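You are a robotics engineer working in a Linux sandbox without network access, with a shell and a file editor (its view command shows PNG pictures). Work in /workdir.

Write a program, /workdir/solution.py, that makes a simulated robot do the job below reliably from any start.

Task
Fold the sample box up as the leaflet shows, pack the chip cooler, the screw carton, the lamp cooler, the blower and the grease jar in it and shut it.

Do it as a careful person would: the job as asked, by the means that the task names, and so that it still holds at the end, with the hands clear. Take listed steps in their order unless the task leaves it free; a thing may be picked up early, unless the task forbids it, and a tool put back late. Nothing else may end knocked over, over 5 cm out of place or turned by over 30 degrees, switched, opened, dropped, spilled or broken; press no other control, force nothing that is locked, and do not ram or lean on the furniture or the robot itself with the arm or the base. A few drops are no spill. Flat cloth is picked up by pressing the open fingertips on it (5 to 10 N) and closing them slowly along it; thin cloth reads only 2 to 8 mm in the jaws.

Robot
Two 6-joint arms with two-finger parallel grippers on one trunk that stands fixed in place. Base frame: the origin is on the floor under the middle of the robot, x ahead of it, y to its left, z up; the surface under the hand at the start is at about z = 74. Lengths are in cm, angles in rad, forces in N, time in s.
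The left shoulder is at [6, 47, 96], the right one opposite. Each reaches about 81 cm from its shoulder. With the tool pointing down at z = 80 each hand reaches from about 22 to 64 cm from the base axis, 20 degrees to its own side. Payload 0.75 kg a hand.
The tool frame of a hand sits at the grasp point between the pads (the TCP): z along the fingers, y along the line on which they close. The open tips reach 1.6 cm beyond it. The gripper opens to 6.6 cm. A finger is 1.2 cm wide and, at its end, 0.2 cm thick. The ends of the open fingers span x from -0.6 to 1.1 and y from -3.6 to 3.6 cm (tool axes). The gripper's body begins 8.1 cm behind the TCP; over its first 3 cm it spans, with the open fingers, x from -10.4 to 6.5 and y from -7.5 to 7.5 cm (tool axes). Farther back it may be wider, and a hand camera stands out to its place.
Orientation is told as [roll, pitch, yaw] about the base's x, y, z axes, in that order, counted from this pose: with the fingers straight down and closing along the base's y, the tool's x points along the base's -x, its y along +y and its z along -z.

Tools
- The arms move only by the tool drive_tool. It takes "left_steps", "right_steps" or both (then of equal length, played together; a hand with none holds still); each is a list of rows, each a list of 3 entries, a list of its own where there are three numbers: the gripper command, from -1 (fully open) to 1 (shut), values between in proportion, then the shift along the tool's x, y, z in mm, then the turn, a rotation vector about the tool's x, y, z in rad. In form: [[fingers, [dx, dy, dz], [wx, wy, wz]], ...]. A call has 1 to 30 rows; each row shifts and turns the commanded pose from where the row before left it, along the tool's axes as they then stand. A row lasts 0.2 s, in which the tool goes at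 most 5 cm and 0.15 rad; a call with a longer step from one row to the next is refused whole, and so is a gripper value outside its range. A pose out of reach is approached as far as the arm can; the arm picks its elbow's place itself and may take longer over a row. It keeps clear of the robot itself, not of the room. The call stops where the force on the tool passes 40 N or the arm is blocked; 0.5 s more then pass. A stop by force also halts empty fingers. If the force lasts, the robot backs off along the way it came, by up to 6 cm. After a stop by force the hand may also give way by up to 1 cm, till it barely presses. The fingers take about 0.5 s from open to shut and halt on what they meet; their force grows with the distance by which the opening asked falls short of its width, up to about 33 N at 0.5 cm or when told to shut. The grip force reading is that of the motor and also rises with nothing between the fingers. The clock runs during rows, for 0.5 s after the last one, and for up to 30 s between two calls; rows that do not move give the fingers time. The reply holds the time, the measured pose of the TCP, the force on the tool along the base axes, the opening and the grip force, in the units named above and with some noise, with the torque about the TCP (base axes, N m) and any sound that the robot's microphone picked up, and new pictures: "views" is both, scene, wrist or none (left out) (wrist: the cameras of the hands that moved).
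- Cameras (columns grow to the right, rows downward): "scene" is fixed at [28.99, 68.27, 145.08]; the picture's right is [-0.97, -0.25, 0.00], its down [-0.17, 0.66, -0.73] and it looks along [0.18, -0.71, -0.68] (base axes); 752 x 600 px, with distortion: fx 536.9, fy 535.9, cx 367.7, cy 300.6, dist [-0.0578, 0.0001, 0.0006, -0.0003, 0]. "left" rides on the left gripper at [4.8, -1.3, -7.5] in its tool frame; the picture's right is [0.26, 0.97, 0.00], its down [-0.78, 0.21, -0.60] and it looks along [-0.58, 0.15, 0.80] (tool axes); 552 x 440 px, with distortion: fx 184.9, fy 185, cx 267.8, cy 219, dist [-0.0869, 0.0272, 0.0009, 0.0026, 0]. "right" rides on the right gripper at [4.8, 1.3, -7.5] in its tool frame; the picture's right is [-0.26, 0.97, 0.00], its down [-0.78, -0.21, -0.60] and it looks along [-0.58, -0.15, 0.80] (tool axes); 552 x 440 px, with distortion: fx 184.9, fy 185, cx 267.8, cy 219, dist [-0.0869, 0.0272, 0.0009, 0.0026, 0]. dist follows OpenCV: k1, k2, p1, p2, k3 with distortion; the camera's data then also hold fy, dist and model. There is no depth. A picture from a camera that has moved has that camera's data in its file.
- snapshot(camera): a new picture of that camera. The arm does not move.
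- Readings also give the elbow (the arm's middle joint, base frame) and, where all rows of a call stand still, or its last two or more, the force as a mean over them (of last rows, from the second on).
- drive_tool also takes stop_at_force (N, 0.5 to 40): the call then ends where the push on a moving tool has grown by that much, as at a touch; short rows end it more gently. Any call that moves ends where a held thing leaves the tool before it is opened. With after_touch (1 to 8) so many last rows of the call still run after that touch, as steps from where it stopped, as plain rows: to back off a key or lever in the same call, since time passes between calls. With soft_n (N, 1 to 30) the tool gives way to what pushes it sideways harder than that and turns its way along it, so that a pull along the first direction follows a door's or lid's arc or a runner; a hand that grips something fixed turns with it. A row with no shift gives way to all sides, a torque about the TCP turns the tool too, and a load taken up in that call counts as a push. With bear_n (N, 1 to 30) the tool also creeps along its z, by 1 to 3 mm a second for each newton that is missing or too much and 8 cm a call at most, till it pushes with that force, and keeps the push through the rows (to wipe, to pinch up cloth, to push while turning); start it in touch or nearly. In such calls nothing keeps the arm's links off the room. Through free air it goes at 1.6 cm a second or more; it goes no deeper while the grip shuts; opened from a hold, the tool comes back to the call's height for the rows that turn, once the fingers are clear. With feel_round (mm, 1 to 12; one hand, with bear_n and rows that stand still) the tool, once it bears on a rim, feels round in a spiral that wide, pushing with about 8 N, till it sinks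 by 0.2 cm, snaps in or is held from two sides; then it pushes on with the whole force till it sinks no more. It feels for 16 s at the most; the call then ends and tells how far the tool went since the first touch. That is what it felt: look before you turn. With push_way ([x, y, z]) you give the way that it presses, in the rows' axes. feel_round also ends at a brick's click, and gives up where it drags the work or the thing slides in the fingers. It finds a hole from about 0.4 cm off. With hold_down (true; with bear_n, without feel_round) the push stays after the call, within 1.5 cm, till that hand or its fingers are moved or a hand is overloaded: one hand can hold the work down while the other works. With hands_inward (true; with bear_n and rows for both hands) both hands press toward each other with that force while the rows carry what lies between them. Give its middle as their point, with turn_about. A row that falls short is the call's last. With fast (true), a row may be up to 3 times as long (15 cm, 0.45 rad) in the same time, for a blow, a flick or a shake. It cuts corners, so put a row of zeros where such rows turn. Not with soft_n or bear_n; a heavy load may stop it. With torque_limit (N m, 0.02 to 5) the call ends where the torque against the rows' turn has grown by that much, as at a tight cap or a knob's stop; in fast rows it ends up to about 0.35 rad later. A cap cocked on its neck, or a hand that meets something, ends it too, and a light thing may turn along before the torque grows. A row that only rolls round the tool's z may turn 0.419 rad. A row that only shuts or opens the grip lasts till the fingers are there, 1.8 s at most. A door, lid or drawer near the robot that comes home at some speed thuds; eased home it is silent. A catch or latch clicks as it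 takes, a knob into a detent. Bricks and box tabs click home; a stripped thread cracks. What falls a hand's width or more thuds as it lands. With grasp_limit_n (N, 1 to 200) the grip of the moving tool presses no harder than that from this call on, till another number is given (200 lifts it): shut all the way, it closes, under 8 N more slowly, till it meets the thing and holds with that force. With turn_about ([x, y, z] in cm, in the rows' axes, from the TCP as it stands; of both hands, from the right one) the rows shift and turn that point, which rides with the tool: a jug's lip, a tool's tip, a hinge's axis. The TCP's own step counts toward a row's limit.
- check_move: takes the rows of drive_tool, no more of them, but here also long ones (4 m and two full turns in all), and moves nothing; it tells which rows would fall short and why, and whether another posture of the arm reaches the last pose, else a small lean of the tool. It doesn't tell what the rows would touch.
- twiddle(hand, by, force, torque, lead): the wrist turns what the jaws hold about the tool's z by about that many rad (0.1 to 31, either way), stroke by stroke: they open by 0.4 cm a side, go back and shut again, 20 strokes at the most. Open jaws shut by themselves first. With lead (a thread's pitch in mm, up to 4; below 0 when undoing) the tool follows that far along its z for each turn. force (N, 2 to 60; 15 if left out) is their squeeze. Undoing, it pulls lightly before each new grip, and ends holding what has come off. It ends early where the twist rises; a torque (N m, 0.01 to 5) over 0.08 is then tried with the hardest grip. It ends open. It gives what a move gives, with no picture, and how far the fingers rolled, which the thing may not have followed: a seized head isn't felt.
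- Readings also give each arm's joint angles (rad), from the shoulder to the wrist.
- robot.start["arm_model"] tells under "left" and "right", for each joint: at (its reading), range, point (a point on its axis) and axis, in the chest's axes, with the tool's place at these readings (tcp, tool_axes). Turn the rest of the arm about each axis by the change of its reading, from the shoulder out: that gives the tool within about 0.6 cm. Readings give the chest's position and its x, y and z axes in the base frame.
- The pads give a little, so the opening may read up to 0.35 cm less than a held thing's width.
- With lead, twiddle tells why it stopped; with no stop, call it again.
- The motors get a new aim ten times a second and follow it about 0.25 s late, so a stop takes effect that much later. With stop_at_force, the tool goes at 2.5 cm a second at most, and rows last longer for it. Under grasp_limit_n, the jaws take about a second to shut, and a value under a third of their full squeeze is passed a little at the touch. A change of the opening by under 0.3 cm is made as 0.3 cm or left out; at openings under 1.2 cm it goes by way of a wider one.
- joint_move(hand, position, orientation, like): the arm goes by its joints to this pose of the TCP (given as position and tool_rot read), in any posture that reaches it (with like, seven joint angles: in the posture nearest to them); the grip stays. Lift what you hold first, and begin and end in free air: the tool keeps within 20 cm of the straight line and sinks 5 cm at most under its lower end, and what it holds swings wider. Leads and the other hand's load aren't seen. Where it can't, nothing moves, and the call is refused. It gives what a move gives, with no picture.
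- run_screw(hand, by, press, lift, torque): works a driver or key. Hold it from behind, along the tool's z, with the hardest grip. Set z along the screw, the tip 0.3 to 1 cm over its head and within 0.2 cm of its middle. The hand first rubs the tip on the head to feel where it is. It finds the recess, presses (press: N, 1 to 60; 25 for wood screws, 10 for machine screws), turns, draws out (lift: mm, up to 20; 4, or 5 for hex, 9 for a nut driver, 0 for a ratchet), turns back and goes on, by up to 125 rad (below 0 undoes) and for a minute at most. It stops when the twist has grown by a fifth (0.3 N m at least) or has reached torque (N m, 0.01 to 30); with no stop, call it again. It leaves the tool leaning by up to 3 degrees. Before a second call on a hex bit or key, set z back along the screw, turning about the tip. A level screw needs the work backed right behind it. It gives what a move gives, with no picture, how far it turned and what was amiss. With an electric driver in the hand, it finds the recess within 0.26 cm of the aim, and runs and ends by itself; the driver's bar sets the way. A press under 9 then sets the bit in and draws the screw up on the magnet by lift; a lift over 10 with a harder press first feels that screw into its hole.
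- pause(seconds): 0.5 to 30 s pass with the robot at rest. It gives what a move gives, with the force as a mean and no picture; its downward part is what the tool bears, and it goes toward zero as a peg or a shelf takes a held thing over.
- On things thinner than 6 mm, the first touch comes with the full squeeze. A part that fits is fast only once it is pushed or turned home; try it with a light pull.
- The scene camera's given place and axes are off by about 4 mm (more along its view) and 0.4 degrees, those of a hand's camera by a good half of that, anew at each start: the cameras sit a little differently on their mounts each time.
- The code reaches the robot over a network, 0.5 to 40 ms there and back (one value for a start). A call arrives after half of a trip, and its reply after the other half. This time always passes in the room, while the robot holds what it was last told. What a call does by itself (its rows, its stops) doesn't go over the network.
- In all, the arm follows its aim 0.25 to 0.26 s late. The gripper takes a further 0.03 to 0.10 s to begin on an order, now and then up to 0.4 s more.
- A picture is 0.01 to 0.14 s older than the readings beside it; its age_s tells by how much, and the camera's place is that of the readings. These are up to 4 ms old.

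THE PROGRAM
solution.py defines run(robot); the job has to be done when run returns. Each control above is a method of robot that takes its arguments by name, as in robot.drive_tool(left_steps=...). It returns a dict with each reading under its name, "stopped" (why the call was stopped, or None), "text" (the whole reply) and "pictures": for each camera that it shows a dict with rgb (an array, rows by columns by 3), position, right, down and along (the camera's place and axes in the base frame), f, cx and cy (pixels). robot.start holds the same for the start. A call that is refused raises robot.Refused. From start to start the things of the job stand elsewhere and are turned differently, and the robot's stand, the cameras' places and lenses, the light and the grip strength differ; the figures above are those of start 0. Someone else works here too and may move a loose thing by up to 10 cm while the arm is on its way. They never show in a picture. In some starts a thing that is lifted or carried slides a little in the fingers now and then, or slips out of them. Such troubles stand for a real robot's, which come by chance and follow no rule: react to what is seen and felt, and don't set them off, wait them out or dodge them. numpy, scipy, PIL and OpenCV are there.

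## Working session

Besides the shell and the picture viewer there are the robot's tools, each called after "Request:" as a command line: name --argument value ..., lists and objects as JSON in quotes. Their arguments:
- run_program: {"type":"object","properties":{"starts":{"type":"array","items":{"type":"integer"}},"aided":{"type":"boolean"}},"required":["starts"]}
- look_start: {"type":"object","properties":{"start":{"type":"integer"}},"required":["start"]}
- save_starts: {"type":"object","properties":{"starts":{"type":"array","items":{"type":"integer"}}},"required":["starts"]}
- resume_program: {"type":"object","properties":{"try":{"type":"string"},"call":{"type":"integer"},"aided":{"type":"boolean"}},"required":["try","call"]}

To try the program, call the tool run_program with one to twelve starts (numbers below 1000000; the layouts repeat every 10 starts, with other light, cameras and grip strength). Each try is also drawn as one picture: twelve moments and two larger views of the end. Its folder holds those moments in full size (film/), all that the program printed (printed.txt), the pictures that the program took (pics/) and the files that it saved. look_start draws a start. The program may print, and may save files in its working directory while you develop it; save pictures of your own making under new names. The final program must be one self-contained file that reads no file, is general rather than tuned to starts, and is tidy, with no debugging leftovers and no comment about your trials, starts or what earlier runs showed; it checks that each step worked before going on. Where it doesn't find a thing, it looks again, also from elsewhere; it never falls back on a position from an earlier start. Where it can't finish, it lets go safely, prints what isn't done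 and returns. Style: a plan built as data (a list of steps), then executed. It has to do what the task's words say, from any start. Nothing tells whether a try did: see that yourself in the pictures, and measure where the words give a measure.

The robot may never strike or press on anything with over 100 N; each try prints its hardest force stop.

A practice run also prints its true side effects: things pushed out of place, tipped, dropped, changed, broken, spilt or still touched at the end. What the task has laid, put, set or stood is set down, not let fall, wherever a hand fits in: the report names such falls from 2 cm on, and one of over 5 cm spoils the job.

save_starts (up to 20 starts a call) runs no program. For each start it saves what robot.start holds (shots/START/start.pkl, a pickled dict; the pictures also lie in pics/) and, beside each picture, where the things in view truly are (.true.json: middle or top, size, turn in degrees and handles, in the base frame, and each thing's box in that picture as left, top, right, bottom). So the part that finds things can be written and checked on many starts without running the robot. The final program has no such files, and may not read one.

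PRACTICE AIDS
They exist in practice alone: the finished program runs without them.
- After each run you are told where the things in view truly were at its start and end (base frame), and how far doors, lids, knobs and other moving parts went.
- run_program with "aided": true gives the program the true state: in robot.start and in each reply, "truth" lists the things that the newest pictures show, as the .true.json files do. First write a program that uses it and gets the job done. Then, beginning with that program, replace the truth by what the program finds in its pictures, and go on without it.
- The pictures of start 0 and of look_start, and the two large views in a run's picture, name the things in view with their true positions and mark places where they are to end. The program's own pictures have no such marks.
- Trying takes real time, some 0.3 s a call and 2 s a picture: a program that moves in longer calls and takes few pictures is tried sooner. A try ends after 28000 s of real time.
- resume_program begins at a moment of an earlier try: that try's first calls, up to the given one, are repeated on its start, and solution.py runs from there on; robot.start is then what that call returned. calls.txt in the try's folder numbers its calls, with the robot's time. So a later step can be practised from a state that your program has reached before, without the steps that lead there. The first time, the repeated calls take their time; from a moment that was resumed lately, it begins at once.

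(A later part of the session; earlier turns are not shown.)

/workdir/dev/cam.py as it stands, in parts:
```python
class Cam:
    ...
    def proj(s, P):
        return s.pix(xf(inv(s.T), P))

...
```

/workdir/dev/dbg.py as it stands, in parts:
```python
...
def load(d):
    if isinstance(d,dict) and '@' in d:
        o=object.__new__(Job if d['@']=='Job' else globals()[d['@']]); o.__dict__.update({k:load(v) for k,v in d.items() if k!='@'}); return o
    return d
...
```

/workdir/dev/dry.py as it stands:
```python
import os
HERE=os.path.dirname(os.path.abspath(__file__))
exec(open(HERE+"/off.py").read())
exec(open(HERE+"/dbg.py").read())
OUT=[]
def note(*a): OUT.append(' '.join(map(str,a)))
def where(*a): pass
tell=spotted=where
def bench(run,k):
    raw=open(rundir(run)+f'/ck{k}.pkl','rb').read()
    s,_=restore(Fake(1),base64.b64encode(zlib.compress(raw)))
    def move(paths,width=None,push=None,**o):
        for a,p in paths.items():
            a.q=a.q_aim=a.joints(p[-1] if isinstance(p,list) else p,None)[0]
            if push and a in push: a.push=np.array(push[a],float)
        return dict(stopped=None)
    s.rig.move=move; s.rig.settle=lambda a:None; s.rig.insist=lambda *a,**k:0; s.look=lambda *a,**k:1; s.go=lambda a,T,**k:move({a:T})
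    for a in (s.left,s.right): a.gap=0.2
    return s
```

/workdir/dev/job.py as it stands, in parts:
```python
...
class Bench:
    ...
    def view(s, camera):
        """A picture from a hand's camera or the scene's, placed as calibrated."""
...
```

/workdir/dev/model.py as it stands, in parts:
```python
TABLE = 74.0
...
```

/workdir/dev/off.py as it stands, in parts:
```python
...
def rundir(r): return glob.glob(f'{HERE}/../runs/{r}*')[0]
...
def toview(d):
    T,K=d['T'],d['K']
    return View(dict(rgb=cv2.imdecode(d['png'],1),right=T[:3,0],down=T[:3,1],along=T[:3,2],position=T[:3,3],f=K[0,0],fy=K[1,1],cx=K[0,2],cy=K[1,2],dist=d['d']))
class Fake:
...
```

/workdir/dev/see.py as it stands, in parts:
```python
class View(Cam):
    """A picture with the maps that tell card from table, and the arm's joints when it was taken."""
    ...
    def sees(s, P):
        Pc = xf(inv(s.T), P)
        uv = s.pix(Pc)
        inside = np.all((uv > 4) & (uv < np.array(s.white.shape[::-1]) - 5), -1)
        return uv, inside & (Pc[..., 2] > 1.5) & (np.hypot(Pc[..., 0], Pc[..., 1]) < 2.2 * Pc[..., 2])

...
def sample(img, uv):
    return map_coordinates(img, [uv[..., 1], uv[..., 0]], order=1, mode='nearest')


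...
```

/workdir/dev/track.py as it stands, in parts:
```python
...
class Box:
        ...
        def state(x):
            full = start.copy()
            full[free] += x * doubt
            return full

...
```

```bash
cd /workdir/dev; for k in 2 5 6 7; do ./n 083_start$k | grep -v "look#" | tail -n +5; done
```

```text
107 == 2 sweep_side near
107 sweep (3, -1, 0, -12) 0.0
112 hold right 1.8 tilt 34
121 held r tip[1. -4.9 0.4] err[0. 0.1 -0.] gap0.0 g25.2 F[6. 5. 17.] [45.5 3.9 0.] 
128 free [-1.3 1.4] [5.1 0.1] gap6.6 g0.2 F[-16. 16. 7.] [45.5 3.9 0.] 
129 S6 a20 [-1.5 2.8] [4.9 1.2] gap6.6 g0.1 F[6. -12. -9.] [45.5 3.9 0.] 
130 a30 [-2.4 4.] [3.9 2.2] gap6.6 g0.0 F[7. -8. -7.] [45.5 3.9 0.] 
138 free [-1.3 1.4] [5.2 0.] gap6.6 g0.0 F[-15. 6. 8.] [45.5 3.9 0.] 
140 S9 a20 [-1.6 2.6] [4.8 1.] gap6.6 g0.0 F[-1. -9. -10.] n10 [45.8 3.9 -2.] 
141 a30 [-2.7 4.] [3.6 2.2] gap6.6 g0.1 F[6. -9. -7.] [45.8 3.9 -2.] 
148 free [-1.3 1.4] [5.2 0.] gap6.6 g0.0 F[-23. 18. 8.] [45.8 3.9 -2.] 
150 S12 a20 [-1.8 2.5] [4.6 0.9] gap6.6 g0.4 F[-1. -13. -10.] n10 [46.3 3.8 -3.] 
151 a30 [-2.8 4.] [3.6 2.1] gap6.6 g0.0 F[6. -10. -6.] [46.3 3.8 -3.] 
158 free [-1.4 1.4] [5. 0.] gap6.6 g0.7 F[-25. 18. 6.] [46.4 3.8 -4.] 
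160 S16 a20 [-2.3 2.5] [4.1 0.9] gap6.6 g0.2 F[-2. -8. -10.] n9 [47.1 3.7 -6.] 
161 a30 [-3. 3.8] [3.4 2.] gap6.6 g0.1 F[5. -9. -6.] [47.1 3.7 -6.] 
163 a40 [-2.7 5.2] [3.6 3.2] gap6.6 g0.0 F[1. -3. 4.] [47.1 3.7 -6.] 
166 pinch [0.3 2.7] [0.3 2.7] gap0.0 g26.0 F[-9. 14. 2.] [47.1 3.7 -6.] 
104 == 2 sweep_side near
104 sweep (3, -1, 0, -12) 0.0
108 hold right 1.1 tilt 34
117 held r tip[0.9 -4.9 0.4] err[-0.1 0.1 -0.] gap0.0 g18.3 F[2. 0. 20.] [44.3 5.5 -1.] 
124 free [-1.3 1.1] [5.1 -0.2] gap6.59 g0.5 F[-14. 13. 3.] [44.3 5.5 -1.] 
126 S6 a20 [-2.2 3.3] [4.2 1.6] gap6.59 g0.1 F[7. -12. -7.] [44.3 5.5 -1.] 
127 a30 [-2.4 4.1] [3.9 2.2] gap6.59 g0.1 F[7. -10. -7.] [44.3 5.5 -1.] 
134 free [-1.4 1.1] [5.1 -0.2] gap6.59 g0.3 F[-18. 16. 5.] [44.3 5.5 -1.] 
136 S9 a20 [-2.4 3.2] [4. 1.4] gap6.59 g0.2 F[4. -7. -8.] [44.4 5.5 -1.] 
137 a30 [-2.7 4.] [3.7 2.2] gap6.59 g0.1 F[6. -10. -7.] [44.4 5.5 -1.] 
144 free [-1.5 1.2] [5. -0.2] gap6.59 g0.5 F[-20. 15. 3.] [44.5 5.5 -1.] 
146 S12 a20 [-2.8 3.4] [3.5 1.6] gap6.59 g0.0 F[7. -13. -6.] [44.8 5.4 -2.] 
147 a30 [-3. 4.] [3.4 2.1] gap6.59 g0.2 F[6. -8. -7.] [44.8 5.4 -2.] 
154 free [-2. 1.3] [4.5 -0.1] gap6.59 g0.5 F[-20. 14. 5.] [45.3 5.3 -3.] 
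156 S16 a20 [-3.3 3.3] [3. 1.5] gap6.59 g0.1 F[6. -10. -7.] [45.5 5.3 -4.] 
157 a30 [-3.4 3.9] [2.9 2.] gap6.59 g0.1 F[8. -10. -7.] [45.5 5.3 -4.] 
159 a40 [-2.5 5.1] [3.8 3.2] gap6.59 g0.0 F[-1. -1. 5.] [45.5 5.3 -4.] 
162 pinch [0.2 2.7] [0.2 2.7] gap0.0 g19.0 F[-8. 11. 3.] [45.5 5.3 -4.] 
105 == 2 sweep_side near
105 sweep (3, 1, 0, -12) 0.0
109 hold right 0.7 tilt 34
118 held r tip[1.1 -5. 0.1] err[0.1 0. -0.1] gap0.0 g19.4 F[-5. -6. 16.] [46. 6.7 -11.] 
125 free [-1.4 1.2] [5.1 -0.1] gap6.6 g0.1 F[-13. 12. 4.] [46. 6.7 -11.] 
127 S6 a20 [-1.9 3.2] [4.5 1.5] gap6.6 g0.0 F[8. -11. -5.] [46. 6.7 -11.] 
128 a30 [-2.1 4.1] [4.2 2.3] gap6.6 g0.1 F[7. -9. -7.] [46. 6.7 -11.] 
136 free [-1.4 1.2] [5. -0.1] gap6.6 g0.5 F[-15. 12. 5.] [46.1 6.7 -11.] 
138 S9 a20 [-1.5 2.5] [4.9 0.9] gap6.6 g0.1 F[2. -10. -11.] n12 [46.1 6.7 -12.] 
139 a30 [-2.3 4.1] [4. 2.3] gap6.6 g0.1 F[8. -11. -6.] [46.1 6.7 -12.] 
146 free [-1.5 1.2] [5. -0.1] gap6.6 g0.1 F[-21. 15. 4.] [46.1 6.7 -12.] 
148 S12 a20 [-2.1 3.2] [4.3 1.5] gap6.6 g0.1 F[6. -10. -5.] [46.3 6.6 -12.] 
149 a30 [-2.7 4.1] [3.6 2.3] gap6.6 g0.0 F[6. -8. -6.] [46.3 6.6 -12.] 
156 free [-1.8 1.3] [4.6 -0.1] gap6.6 g0.0 F[-16. 11. 3.] [46.7 6.5 -13.] 
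158 S16 a20 [-2.1 2.7] [4.3 1.1] gap6.6 g0.3 F[-0. -9. -6.] n12 [46.9 6.4 -14.] 
159 a30 [-2.9 4.2] [3.4 2.3] gap6.6 g0.0 F[8. -7. -7.] [46.9 6.4 -14.] 
161 a40 [-2.4 5.] [3.9 3.1] gap6.6 g0.1 F[1. -2. 5.] [46.9 6.4 -14.] 
164 pinch [0.3 2.5] [0.3 2.5] gap0.0 g19.6 F[-10. 10. 2.] [46.9 6.4 -14.] 
115 == 2 sweep_side near
115 sweep (3, -1, 0, -12) 0.0
120 hold right 1.5 tilt 34
128 held r tip[1.1 -4.9 0.4] err[0.1 0.1 0.] gap0.0 g25.1 F[9. 8. 19.] [47.7 5.3 -3.] 
135 free [-1.4 1.3] [5.1 -0.1] gap6.6 g0.2 F[-16. 15. 8.] [47.7 5.3 -3.] 
137 S6 a20 [-1.8 3.] [4.6 1.3] gap6.6 g0.1 F[6. -11. -7.] [47.7 5.3 -3.] 
138 a30 [-2.4 4.1] [4. 2.3] gap6.6 g0.1 F[7. -10. -7.] [47.7 5.3 -3.] 
145 free [-1.3 1.3] [5.1 -0.] gap6.6 g0.6 F[-19. 17. 7.] [47.7 5.3 -3.] 
147 S9 a20 [-1.9 3.] [4.5 1.3] gap6.6 g0.0 F[7. -10. -7.] [47.8 5.3 -3.] 
148 a30 [-2.6 3.9] [3.7 2.1] gap6.6 g0.1 F[7. -7. -8.] [47.8 5.3 -3.] 
155 free [-1.4 1.3] [5.1 -0.1] gap6.6 g0.1 F[-18. 10. 8.] [47.8 5.3 -3.] 
157 S12 a20 [-1.9 2.6] [4.5 1.] gap6.6 g0.3 F[2. -15. -9.] n11 [48.2 5.2 -5.] 
158 a30 [-2.7 3.9] [3.6 2.] gap6.6 g0.0 F[3. -6. -8.] [48.2 5.2 -5.] 
165 free [-1.6 1.3] [4.8 -0.1] gap6.6 g0.0 F[-21. 10. 8.] [48.4 5.1 -5.] 
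167 S16 a20 [-2.2 2.6] [4.2 1.] gap6.6 g0.3 F[2. -13. -10.] n11 [48.9 5.1 -7.] 
168 a30 [-3.1 3.9] [3.2 2.] gap6.6 g0.0 F[5. -6. -7.] [48.9 5.1 -7.] 
170 a40 [-2.5 4.9] [3.9 3.] gap6.6 g0.1 F[-1. 0. 5.] [48.9 5.1 -7.] 
172 pinch [0.4 2.5] [0.4 2.5] gap0.0 g25.2 F[-10. 13. 3.] [48.9 5.1 -7.] 
```

```bash
cd /workdir/dev; cat see.py | head -75; cat cam.py
```

```text
class View(Cam):
    """A picture with the maps that tell card from table, and the arm's joints when it was taken."""

    def __init__(s, p, arm=None):
        super().__init__(p)
        f = cv2.GaussianBlur(s.rgb.astype(np.float32), (0, 0), 0.7)
        s.white, s.light = f.min(2), f.max(2)
        s.green = np.clip(((f[..., 1] - f[..., 0]) / (f[..., 1] + 10) - 0.12) / 0.12, 0, 1) * np.clip((f[..., 1] - 25) / 15, 0, 1)
        s.card = np.clip((s.white - 70) / 50, 0, 1) * (1 - s.green) - s.green
        s.arm, s.given = arm, s.T.copy()
        if arm:
            s.q, s.gap, s.seat = arm.q.copy(), arm.gap, inv(arm.read) @ s.given

    def sees(s, P):
        Pc = xf(inv(s.T), P)
        uv = s.pix(Pc)
        inside = np.all((uv > 4) & (uv < np.array(s.white.shape[::-1]) - 5), -1)
        return uv, inside & (Pc[..., 2] > 1.5) & (np.hypot(Pc[..., 0], Pc[..., 1]) < 2.2 * Pc[..., 2])

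    def normals(s, P, along, out):
        """Pixels of edge points, and the edge's outward normal in the picture."""
        uv = s.proj(P)
        t = s.proj(P + 0.02 * along) - uv
        n = np.c_[t[:, 1], -t[:, 0]] / (np.linalg.norm(t, axis=1)[:, None] + 1e-9)
        return uv, n * np.sign(np.sum(n * (s.proj(P + 0.02 * out) - uv), 1))[:, None]


def sample(img, uv):
    return map_coordinates(img, [uv[..., 1], uv[..., 0]], order=1, mode='nearest')


def find_steps(img, uv, n, reach, gate=None):
    """Strongest fall of brightness along each normal: its pixel and its height."""
    t = np.arange(-reach - 1, reach + 1.1, 0.5)
    S = uv[:, None] + t[None, :, None] * n[:, None]
    v = sample(img, S)
    fall = v[:, :-4] - v[:, 4:]
    worth = fall if gate is None else fall * sample(gate, S[:, 2:-2] + 2.5 * n[:, None])
    k, i = np.clip(worth.argmax(1), 1, fall.shape[1] - 2), np.arange(len(uv))
    a, b, c = fall[i, k - 1], fall[i, k], fall[i, k + 1]
    off = t[2:-2][k] + 0.5 * np.clip((c - a) / (2 * (2 * b - a - c) + 1e-6), -1, 1)
    return uv + off[:, None] * n, worth[i, k]


CUT = EDGES[EDGES[:, 5] < 0]
FLAT = np.c_[CUT[:, 1:3], np.full(len(CUT), CARD / 2)]
FLAT_OUT = np.c_[CUT[:, 3:5], np.zeros(len(CUT))]
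FLAT_ALONG = np.cross([0, 0, 1.0], FLAT_OUT)


def blank_score(view, B, band):
    """How well a flat blank at B has card inside its outline and table outside."""
    total = 0
    for sign in (1, -1):
        uv, ok = view.sees(xf(B, FLAT - sign * band * FLAT_OUT))
        uv = np.rint(uv[ok]).astype(int)
        total += sign * view.card[uv[:, 1], uv[:, 0]].sum()
    return total


def find_blank(view):
    """The flat blank's place, searched for over the whole table."""
    best = []
    for yaw in range(-60, 61, 5):
        best += [(blank_score(view, box_pose(x, y, yaw), 1.5), x, y, yaw) for x in range(30, 62, 2) for y in range(-20, 26, 2)]
    p = np.array(max(best)[1:], float)
    steps = np.array(list(np.ndindex(5, 5, 5))) - 2.0
    for size in (0.6, 0.25):
        p = max(p + steps * size * [1, 1, 2.5], key=lambda c: blank_score(view, box_pose(*c), 1.5 * size))
    return p


def sight_blank(view, B, turn):
    """The camera's pose against the flat blank and the weight of that measurement, or None."""
    start, pivot = view.T.copy(), pose(np.eye(3), -view.seat[:3, :3].T @ view.seat[:3, 3] if view.arm else [0, 0, 0])
class Cam:
    def __init__(s, p):
        s.rgb = p.get('rgb')
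        R = np.column_stack([p['right'], p['down'], p['along']])
        u, _, vt = np.linalg.svd(R)
        s.T = pose(u @ vt, p['position'])
        s.K = np.array([[p['f'], 0, p['cx']], [0, p.get('fy', p['f']), p['cy']], [0, 0, 1.0]])
        s.d = np.array(p.get('dist', np.zeros(5)), float)

    def pix(s, Pc):
        z = np.maximum(Pc[..., 2], 1e-3)
        x, y = Pc[..., 0] / z, Pc[..., 1] / z
        r2 = np.minimum(x * x + y * y, 6.0)
        k1, k2, p1, p2, k3 = s.d
        g = 1 + r2 * (k1 + r2 * (k2 + r2 * k3))
        return np.stack([s.K[0, 0] * (x * g + 2 * p1 * x * y + p2 * (r2 + 2 * x * x)) + s.K[0, 2],
                         s.K[1, 1] * (y * g + p1 * (r2 + 2 * y * y) + 2 * p2 * x * y) + s.K[1, 2]], -1)

    def proj(s, P):
        return s.pix(xf(inv(s.T), P))

    def rays(s, uv):
        uv = np.asarray(uv, float).reshape(-1, 1, 2)
        n = cv2.undistortPointsIter(uv, s.K, s.d, None, None, (3, 30, 1e-7)).reshape(-1, 2)
        return np.c_[n, np.ones(len(n))] @ s.T[:3, :3].T

    def on_plane(s, uv, z):
        d = s.rays(uv)
        return s.T[:3, 3] + d * ((z - s.T[2, 3]) / d[:, 2])[:, None]
```

```bash
cd /workdir/dev; cat > /tmp/a.py <<'E'
import sys; sys.path.insert(0,'/workdir/dev')
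from dry import *
ims=[]
for k in range(10):
    v=View(Fake(k).start['pictures']['scene'])
    X,Y=np.meshgrid(np.arange(38,14,-.2),np.arange(-45,62,.2))
    uv=v.proj(np.dstack([X,Y,np.full_like(X,74)])).astype(np.float32)
    im=cv2.remap(v.rgb,uv[...,0],uv[...,1],cv2.INTER_LINEAR)
    for x in (30,25,20): im[::12,int((38-x)/.2)]=(255,0,0)
    ims.append(im)
Image.fromarray(np.hstack(ims)).save('/tmp/m.png')
E
python3 /tmp/a.py
```

```text
(no output)
```

View /tmp/m.png

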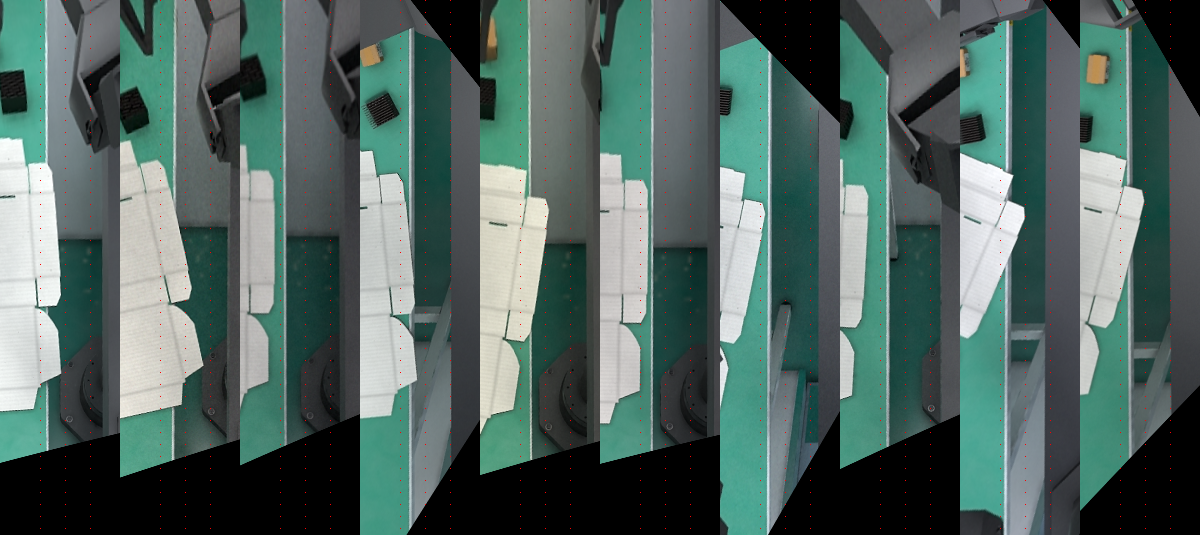

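```bash
cd /workdir/dev; cat > /tmp/a.py <<'E'
import sys; sys.path.insert(0,'/workdir/dev')
from dry import *
def table_edge(view):
    X, Y = np.meshgrid(np.arange(34, 22, -0.1), np.arange(-35, 55, 0.5))
    uv, seen = view.sees(np.dstack([X, Y, np.full_like(X, TABLE)]))
    white, green = sample(view.white, uv), sample(view.green, uv)
    line = (white - np.maximum(np.roll(white, 8, 1), np.roll(white, -8, 1))) * np.roll(green, 8, 1) * seen
    line[:, :8] = line[:, -8:] = 0
    rows = np.flatnonzero(line.max(1) > 20)
    x,y=X[0, line[rows].argmax(1)],Y[rows,0]
    m=np.median(x); ok=np.abs(x-m)<.6
    prof=np.median(white[rows[ok]],0); k=np.argmin(abs(X[0]-m))
    return m,len(rows),ok.sum(),np.polyfit(y[ok],x[ok],1),np.round(prof[k-7:k+8])
for k in (0,2,3,4,5,6,7,8,9,11):
    D=pickle.load(open(rundir(f'075_start{k}')+'/items.pkl','rb')); v=toview(D[0]); s=bench(f'075_start{k}',1)
    m,*r=table_edge(v); off=s.box.state[0]-D[0]['truth']['sample box']['centre'][0]
    print(k,round(m,2),'true',round(m-off,2),*r)
E
python3 /tmp/a.py
```

```text
0 27.95 true 28.22 64 63 [ 0.   27.95] [ 88.  89.  91.  96. 114. 141. 171. 192. 192. 174. 155. 139. 128. 124. 123.]
2 28.5 true 28.3 96 96 [-0.   28.46] [ 71.  73.  76.  80.  90. 111. 135. 149. 151. 141. 121. 104.  76.  63.  60.]
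3 28.3 true 27.94 116 116 [ 0.   28.32] [ 79.  80.  84.  98. 131. 162. 169. 180. 169. 143. 116. 107. 102. 100.  97.]
4 28.4 true 28.22 93 93 [-0.01 28.5 ] [ 89.  91.  92.  95. 106. 133. 159. 160. 172. 142. 123. 114.  76.  64.  63.]
5 28.6 true 28.09 109 109 [-0.01 28.76] [ 83.  83.  85.  99. 127. 154. 162. 160. 125. 113.  80.  50.  38.  35.  35.]
6 28.3 true 28.1 178 178 [ 0.   28.24] [ 82.  83.  86.  93. 118. 153. 178. 186. 187. 172. 145. 117. 103.  87.  66.]
7 28.5 true 28.21 124 123 [-0.   28.47] [ 78.  80.  84.  94. 114. 140. 166. 181. 179. 165. 142. 118.  96.  82.  75.]
8 27.6 true 27.99 140 140 [ 0.   27.61] [ 88.  95. 109. 132. 162. 186. 197. 194. 176. 153. 134. 120. 115. 113. 110.]
9 28.3 true 28.06 122 122 [ 0.01 28.26] [ 77.  82.  96. 118. 146. 164. 162. 162. 156. 133. 114. 103.  99.  94.  87.]
11 28.0 true 28.21 96 96 [-0.01 27.9 ] [ 74.  76.  79.  90. 114. 147. 168. 169. 148. 139. 127. 108.  98.  87.  67.]
```

```bash
cd /workdir/dev; ls; cat parts.txt; wc -l *.py; cat base.py arm.py
```

```text
an13.py
an14.py
an15.py
an16.py
an17.py
an18.py
arm.py
base.py
cam.py
dbg.py
dry.py
exp.py
fold.py
goods.py
job.py
kin.py
l
lid.py
mk.py
model.py
mont.py
n
off.py
old
pack.py
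parts.bak
parts.txt
plan.py
room.py
see.py
show.py
shut.py
track.py
walls.py
base kin cam model arm see track goods room job fold walls lid pack shut plan exp
     9 an13.py
    13 an14.py
    15 an15.py
     7 an16.py
    10 an17.py
    17 an18.py
   195 arm.py
    82 base.py
    29 cam.py
    72 dbg.py
    19 dry.py
    47 exp.py
   194 fold.py
    87 goods.py
   153 job.py
    63 kin.py
   113 lid.py
    13 mk.py
    96 model.py
    13 mont.py
    29 off.py
   101 pack.py
    34 plan.py
   111 room.py
   150 see.py
     6 show.py
    75 shut.py
   154 track.py
   217 walls.py
  2124 total
import math
import re
from collections import namedtuple
import numpy as np
import cv2
from scipy.ndimage import map_coordinates
from scipy.optimize import least_squares
from scipy.spatial.distance import cdist
from scipy.spatial.transform import Rotation as Rot

R0 = np.diag([-1.0, 1.0, -1.0])
HANDS = ('left', 'right')
rad = math.radians


def unit(v):
    v = np.asarray(v, float)
    return v / np.linalg.norm(v)


def rotv(v):
    return Rot.from_rotvec(np.asarray(v, float)).as_matrix()


def logr(R):
    return Rot.from_matrix(R).as_rotvec()


def pose(R, p):
    T = np.eye(4)
    T[:3, :3] = R
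    T[:3, 3] = p
    return T


def inv(T):
    return pose(T[:3, :3].T, -T[:3, :3].T @ T[:3, 3])


def xf(T, p):
    return np.asarray(p, float) @ T[:3, :3].T + T[:3, 3]


def frame(z, y):
    z = unit(z)
    y = np.asarray(y, float)
    y = unit(y - z * (y @ z))
    return np.column_stack([np.cross(y, z), y, z])


def read_pose(r, h):
    return pose(Rot.from_euler('xyz', r[h + '_tool_rot']).as_matrix() @ R0, r[h + '_position'])


def blend(A, B, t):
    return pose(A[:3, :3] @ rotv(t * logr(A[:3, :3].T @ B[:3, :3])), A[:3, 3] * (1 - t) + B[:3, 3] * t)


def row(g, A, B):
    D = inv(A) @ B
    return [float(g), [float(v) for v in D[:3, 3] * 10], [float(v) for v in logr(D[:3, :3])]]


def nudge(x):
    """A small pose from six numbers: rotation vector, then shift."""
    return pose(rotv(x[:3]), x[3:])


def unnudge(T):
    return np.r_[logr(T[:3, :3]), T[:3, 3]]


def moved(T, shift):
    return pose(T[:3, :3], T[:3, 3] + shift)


def raised(T, h):
    return moved(T, [0, 0, h])


def backed(T, d):
    return T @ pose(np.eye(3), [0, 0, -d])
TIP = np.array([0.38, 0.0, 1.6])
OPEN = 6.6


def grip(width):
    return float(np.clip(1 - 2 * width / OPEN, -1, 1))


class Arm:
    """One arm: follows paths given for its true pose, allowing for sag, friction and calibration."""
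    SAG = np.array([0, 5.1, 2.4, 2.4, 2.8, 0]) * 1e-3
    DRAG = np.array([2.7, 6.8, 2.5, 4.0, 3.5, 3.0]) * 1e-3
    STIFF = np.array([167.0, 250, 240, 67, 170, 20])
    LOAD_DRAG = np.array([0, 2.7, 2.8, 0, 2.0, 0]) * 1e-3

    def __init__(s, start, hand):
        s.hand, s.chain = hand, Chain(start, hand)
        s.side = 1 if s.chain.S[1] > 0 else -1
        s.offsets, s.shift, s.mount = np.zeros(6), np.zeros(3), np.eye(4)
        s.width, s.push, s.finger = OPEN, np.zeros(3), 0
        s.bias, s.unsure = np.zeros((2, 6)), True
        s.update(start)
        s.cmd, s.q_aim, s.way = s.read.copy(), s.q.copy(), np.zeros(6)

    def update(s, r):
        s.read = read_pose(r, s.hand)
        s.q = s.chain.ik(s.read, s.chain.read(r[s.hand + '_joint angles']))[0]
        s.gap, s.force = r[s.hand + '_grip_width'], np.array(r[s.hand + '_force'])

    def true(s, q):
        T = s.chain.fk(q + s.offsets)
        T[:3, 3] += s.shift
        return T

    def joints(s, T, near):
        q, over = s.chain.ik(pose(T[:3, :3], T[:3, 3] - s.shift), near)
        return q - s.offsets, over

    @property
    def now(s):
        return s.true(s.q)

    @property
    def aim(s):
        return s.true(s.q_aim)

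    def weight(s, q):
        E, W, T, A = s.chain.links(q)
        u, f, z = (E - s.chain.S) / s.chain.L[0], (W - E) / s.chain.L[1], T[:3, 2] - 0.4 * T[:3, 0]
        arms = np.array([z, 3.7 * u + 2.1 * f + z, 2.1 * f + z, z, z, z])
        return np.sum(A * np.cross(arms, [0, 0, -1.0]), 1)

    def lag(s, q, way):
        g = s.weight(q)
        learnt = s.bias[0] * (1 + way) / 2 + s.bias[1] * (1 - way) / 2
        return s.SAG * g - way * (s.DRAG + s.LOAD_DRAG * np.abs(g)) + learnt

    def give(s, q, F, gap):
        """How far the joints give under a force at the fingertip that touches."""
        J, tip = s.chain.jacobian(q), s.chain.fk(q)[:3, :3] @ (TIP + [0, s.finger * gap / 2, 0])
        return (J[:3].T @ F + J[3:].T @ np.cross(tip, F)) / 100 / s.STIFF

    def pressing(s, T, F):
        """The pose to aim at so that the shut fingertips, held up at T, press with force F."""
        q = s.joints(T, None)[0]
        return s.true(q + s.give(q, np.array(F, float), 0))

    def rows(s, poses, widths, pushes):
        out, at = [], s.q_aim
        for T, w, F in zip(poses, widths, pushes):
            q, _ = s.joints(T, s.q_aim)
            moved = np.abs(q - at) > 0.0015
            s.way = np.where(moved, np.sign(q - at), s.way)
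            at = np.where(moved, q, at)
            relief = 1 - np.array([0, 0.5, 0, 0, 0, 0]) * min(1.0, -F[2] / 12)
            C = s.chain.fk(q - s.lag(q, s.way * relief) + s.give(q, F, w or s.gap))
            out.append((grip(w), C))
            s.q_aim, s.width, s.push = q, w, F
        return out

    def learn(s):
        miss = np.clip(s.q - s.q_aim, -0.012, 0.012)
        s.bias[0] += 0.15 * miss * (s.way > 0) * [1, 1, 1, 0, 1, 0]
        s.bias[1] += 0.15 * miss * (s.way < 0) * [1, 1, 1, 0, 1, 0]


def span(A, B, speed, turn=None):
    """Rows needed from A to B at this speed (cm a row)."""
    D = inv(A) @ B
    return max(np.linalg.norm(D[:3, 3]) / speed, np.linalg.norm(logr(D[:3, :3])) / (turn or min(0.11, 0.08 * speed)))


class Rig:
    def __init__(s, robot):
        s.robot, s.last = robot, robot.start
        s.arms = {h: Arm(robot.start, h) for h in HANDS}
        s.left, s.right = s.arms['left'], s.arms['right']
        s.clicks = 0

    def move(s, paths, speed=2.0, width=None, push=None, free=False, views=None, rest=0, laden=False, **options):
        """Takes one or both hands through their lists of poses (of equal length) together."""
        paths = {a: [a.aim] + list(p if isinstance(p, list) else [p]) for a, p in paths.items()}
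        count, times = len(next(iter(paths.values()))), []
        for k in range(count - 1):
            n = max(1, math.ceil(max(span(p[k], p[k + 1], speed) for p in paths.values()) - 1e-6))
            times += [(k, (i + 1) / n) for i in range(n)]
        goals, shares = {}, np.minimum(1, np.arange(1, len(times) + rest + 1) / len(times))
        times += times[-1:] * rest
        for a, p in paths.items():
            w = [a.width] + list(width) if np.ndim(width) else [a.width if width is None else width] * count
            F = np.asarray((push or {}).get(a, a.push), float)
            goals[a] = a.rows([blend(p[k], p[k + 1], t) for k, t in times], [w[k] + t * (w[k + 1] - w[k]) for k, t in times],
                              [a.push + t * (F - a.push) for t in shares])
        r = s.play(goals, views, laden, options)
        if free and not r['stopped']:
            for a in paths:
                a.learn()
        return r

    def play(s, goals, views, laden, options):
        """Sends each hand's (grip, commanded pose) goals as rows; only a laden hand heeds a thing leaving its jaws."""
        done, total = 0, len(next(iter(goals.values())))
        for call in range(total + 3):
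            steps, at, index = {a: [] for a in goals}, {a: a.cmd for a in goals}, []
            for k in range(done, total):
                n = math.ceil(max(span(at[a], g[k][1], 4.9, 0.147) for a, g in goals.items()) + 1e-9)
                if len(index) + n > 30:
                    break
                for a, g in goals.items():
                    way = [blend(at[a], g[k][1], i / n) for i in range(n + 1)]
                    steps[a] += [row(g[k][0], A, B) for A, B in zip(way, way[1:])]
                    at[a] = way[-1]
                index += [k] * n
            done, idle = index[-1] + 1, {a: a.read for a in s.arms.values() if a not in goals}
            r = s.take(s.robot.drive_tool(**{a.hand + '_steps': rows for a, rows in steps.items()}, **options,
                                          **({'views': views} if views and done == total else {})))
            short = [a for a in goals if any(k.startswith(a.hand + ' hand out of reach') for k in r)]
            for a in goals:
                a.cmd, a.unsure = (a.read.copy(), True) if r['stopped'] else (at[a], a.unsure)
            for a in idle if r['stopped'] else ():
                s.renew(a, idle[a])
            if r['stopped'] and 'left the tool' in r['stopped'] and not laden:
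                done = index[int(re.search(r'row (\d+)', r['stopped'])[1]) - 1]
            elif r['stopped'] or short:
                for a in goals:
                    a.q_aim, a.way, a.push, a.width = a.q.copy(), np.zeros(6), np.zeros(3), a.gap
                for a in short:
                    s.settle(a)
                return dict(r, stopped=r['stopped'] or 'out of reach')
            if done == total:
                break
        return r

    def insist(s, arm, limit, rounds=2):
        """Pushes harder, up to a limit, while a load keeps the fingertips from their aim; returns how far off they stay."""
        for k in range(rounds + 1):
            miss = xf(arm.aim, TIP) - xf(arm.now, TIP)
            if np.linalg.norm(miss) < 0.25 or k == rounds:
                return np.linalg.norm(miss)
            yields = np.array([xf(arm.true(arm.q + arm.give(arm.q, F, 0)), TIP) - xf(arm.now, TIP) for F in np.eye(3)]).T
            F = arm.push + np.linalg.solve(yields, miss)
            s.move({arm: arm.aim}, push={arm: F * min(1, limit / np.linalg.norm(F))}, rest=1)

    def renew(s, a, measured):
        """Gives an idle hand its commanded pose back, which a stop of the other hand has set to the measured one."""
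        way = [blend(measured, a.cmd, t) for t in np.linspace(0, 1, 4)]
        r = s.take(s.robot.drive_tool(**{a.hand + '_steps': [row(grip(a.width), A, B) for A, B in zip(way, way[1:])]}))
        if r['stopped']:
            a.cmd, a.unsure = a.read.copy(), True

    def settle(s, a):
        """Pins down the commanded pose, which the readings only trail."""
        e = Rot.from_matrix(a.read[:3, :3] @ R0).as_euler('xyz')
        a.cmd = a.read.copy()
        try:
            s.take(s.robot.joint_move(hand=a.hand, position=[float(v) for v in a.cmd[:3, 3]], orientation=[float(v) for v in e]))
        except s.robot.Refused:
            return
        a.q_aim, a.way, a.push, a.unsure = a.q.copy(), np.zeros(6), np.zeros(3), False

    def take(s, r):
        s.last = r
        for a in s.arms.values():
            a.update(r)
        s.clicks += r.get('heard', '').count('click')
        return r


def tip_pose(R, p, tip=TIP):
    return pose(R, np.asarray(p, float) - R @ tip)


def lean(az, tilt):
    az, tilt = rad(az), rad(tilt)
    return np.array([math.sin(tilt) * math.cos(az), math.sin(tilt) * math.sin(az), -math.cos(tilt)])
```

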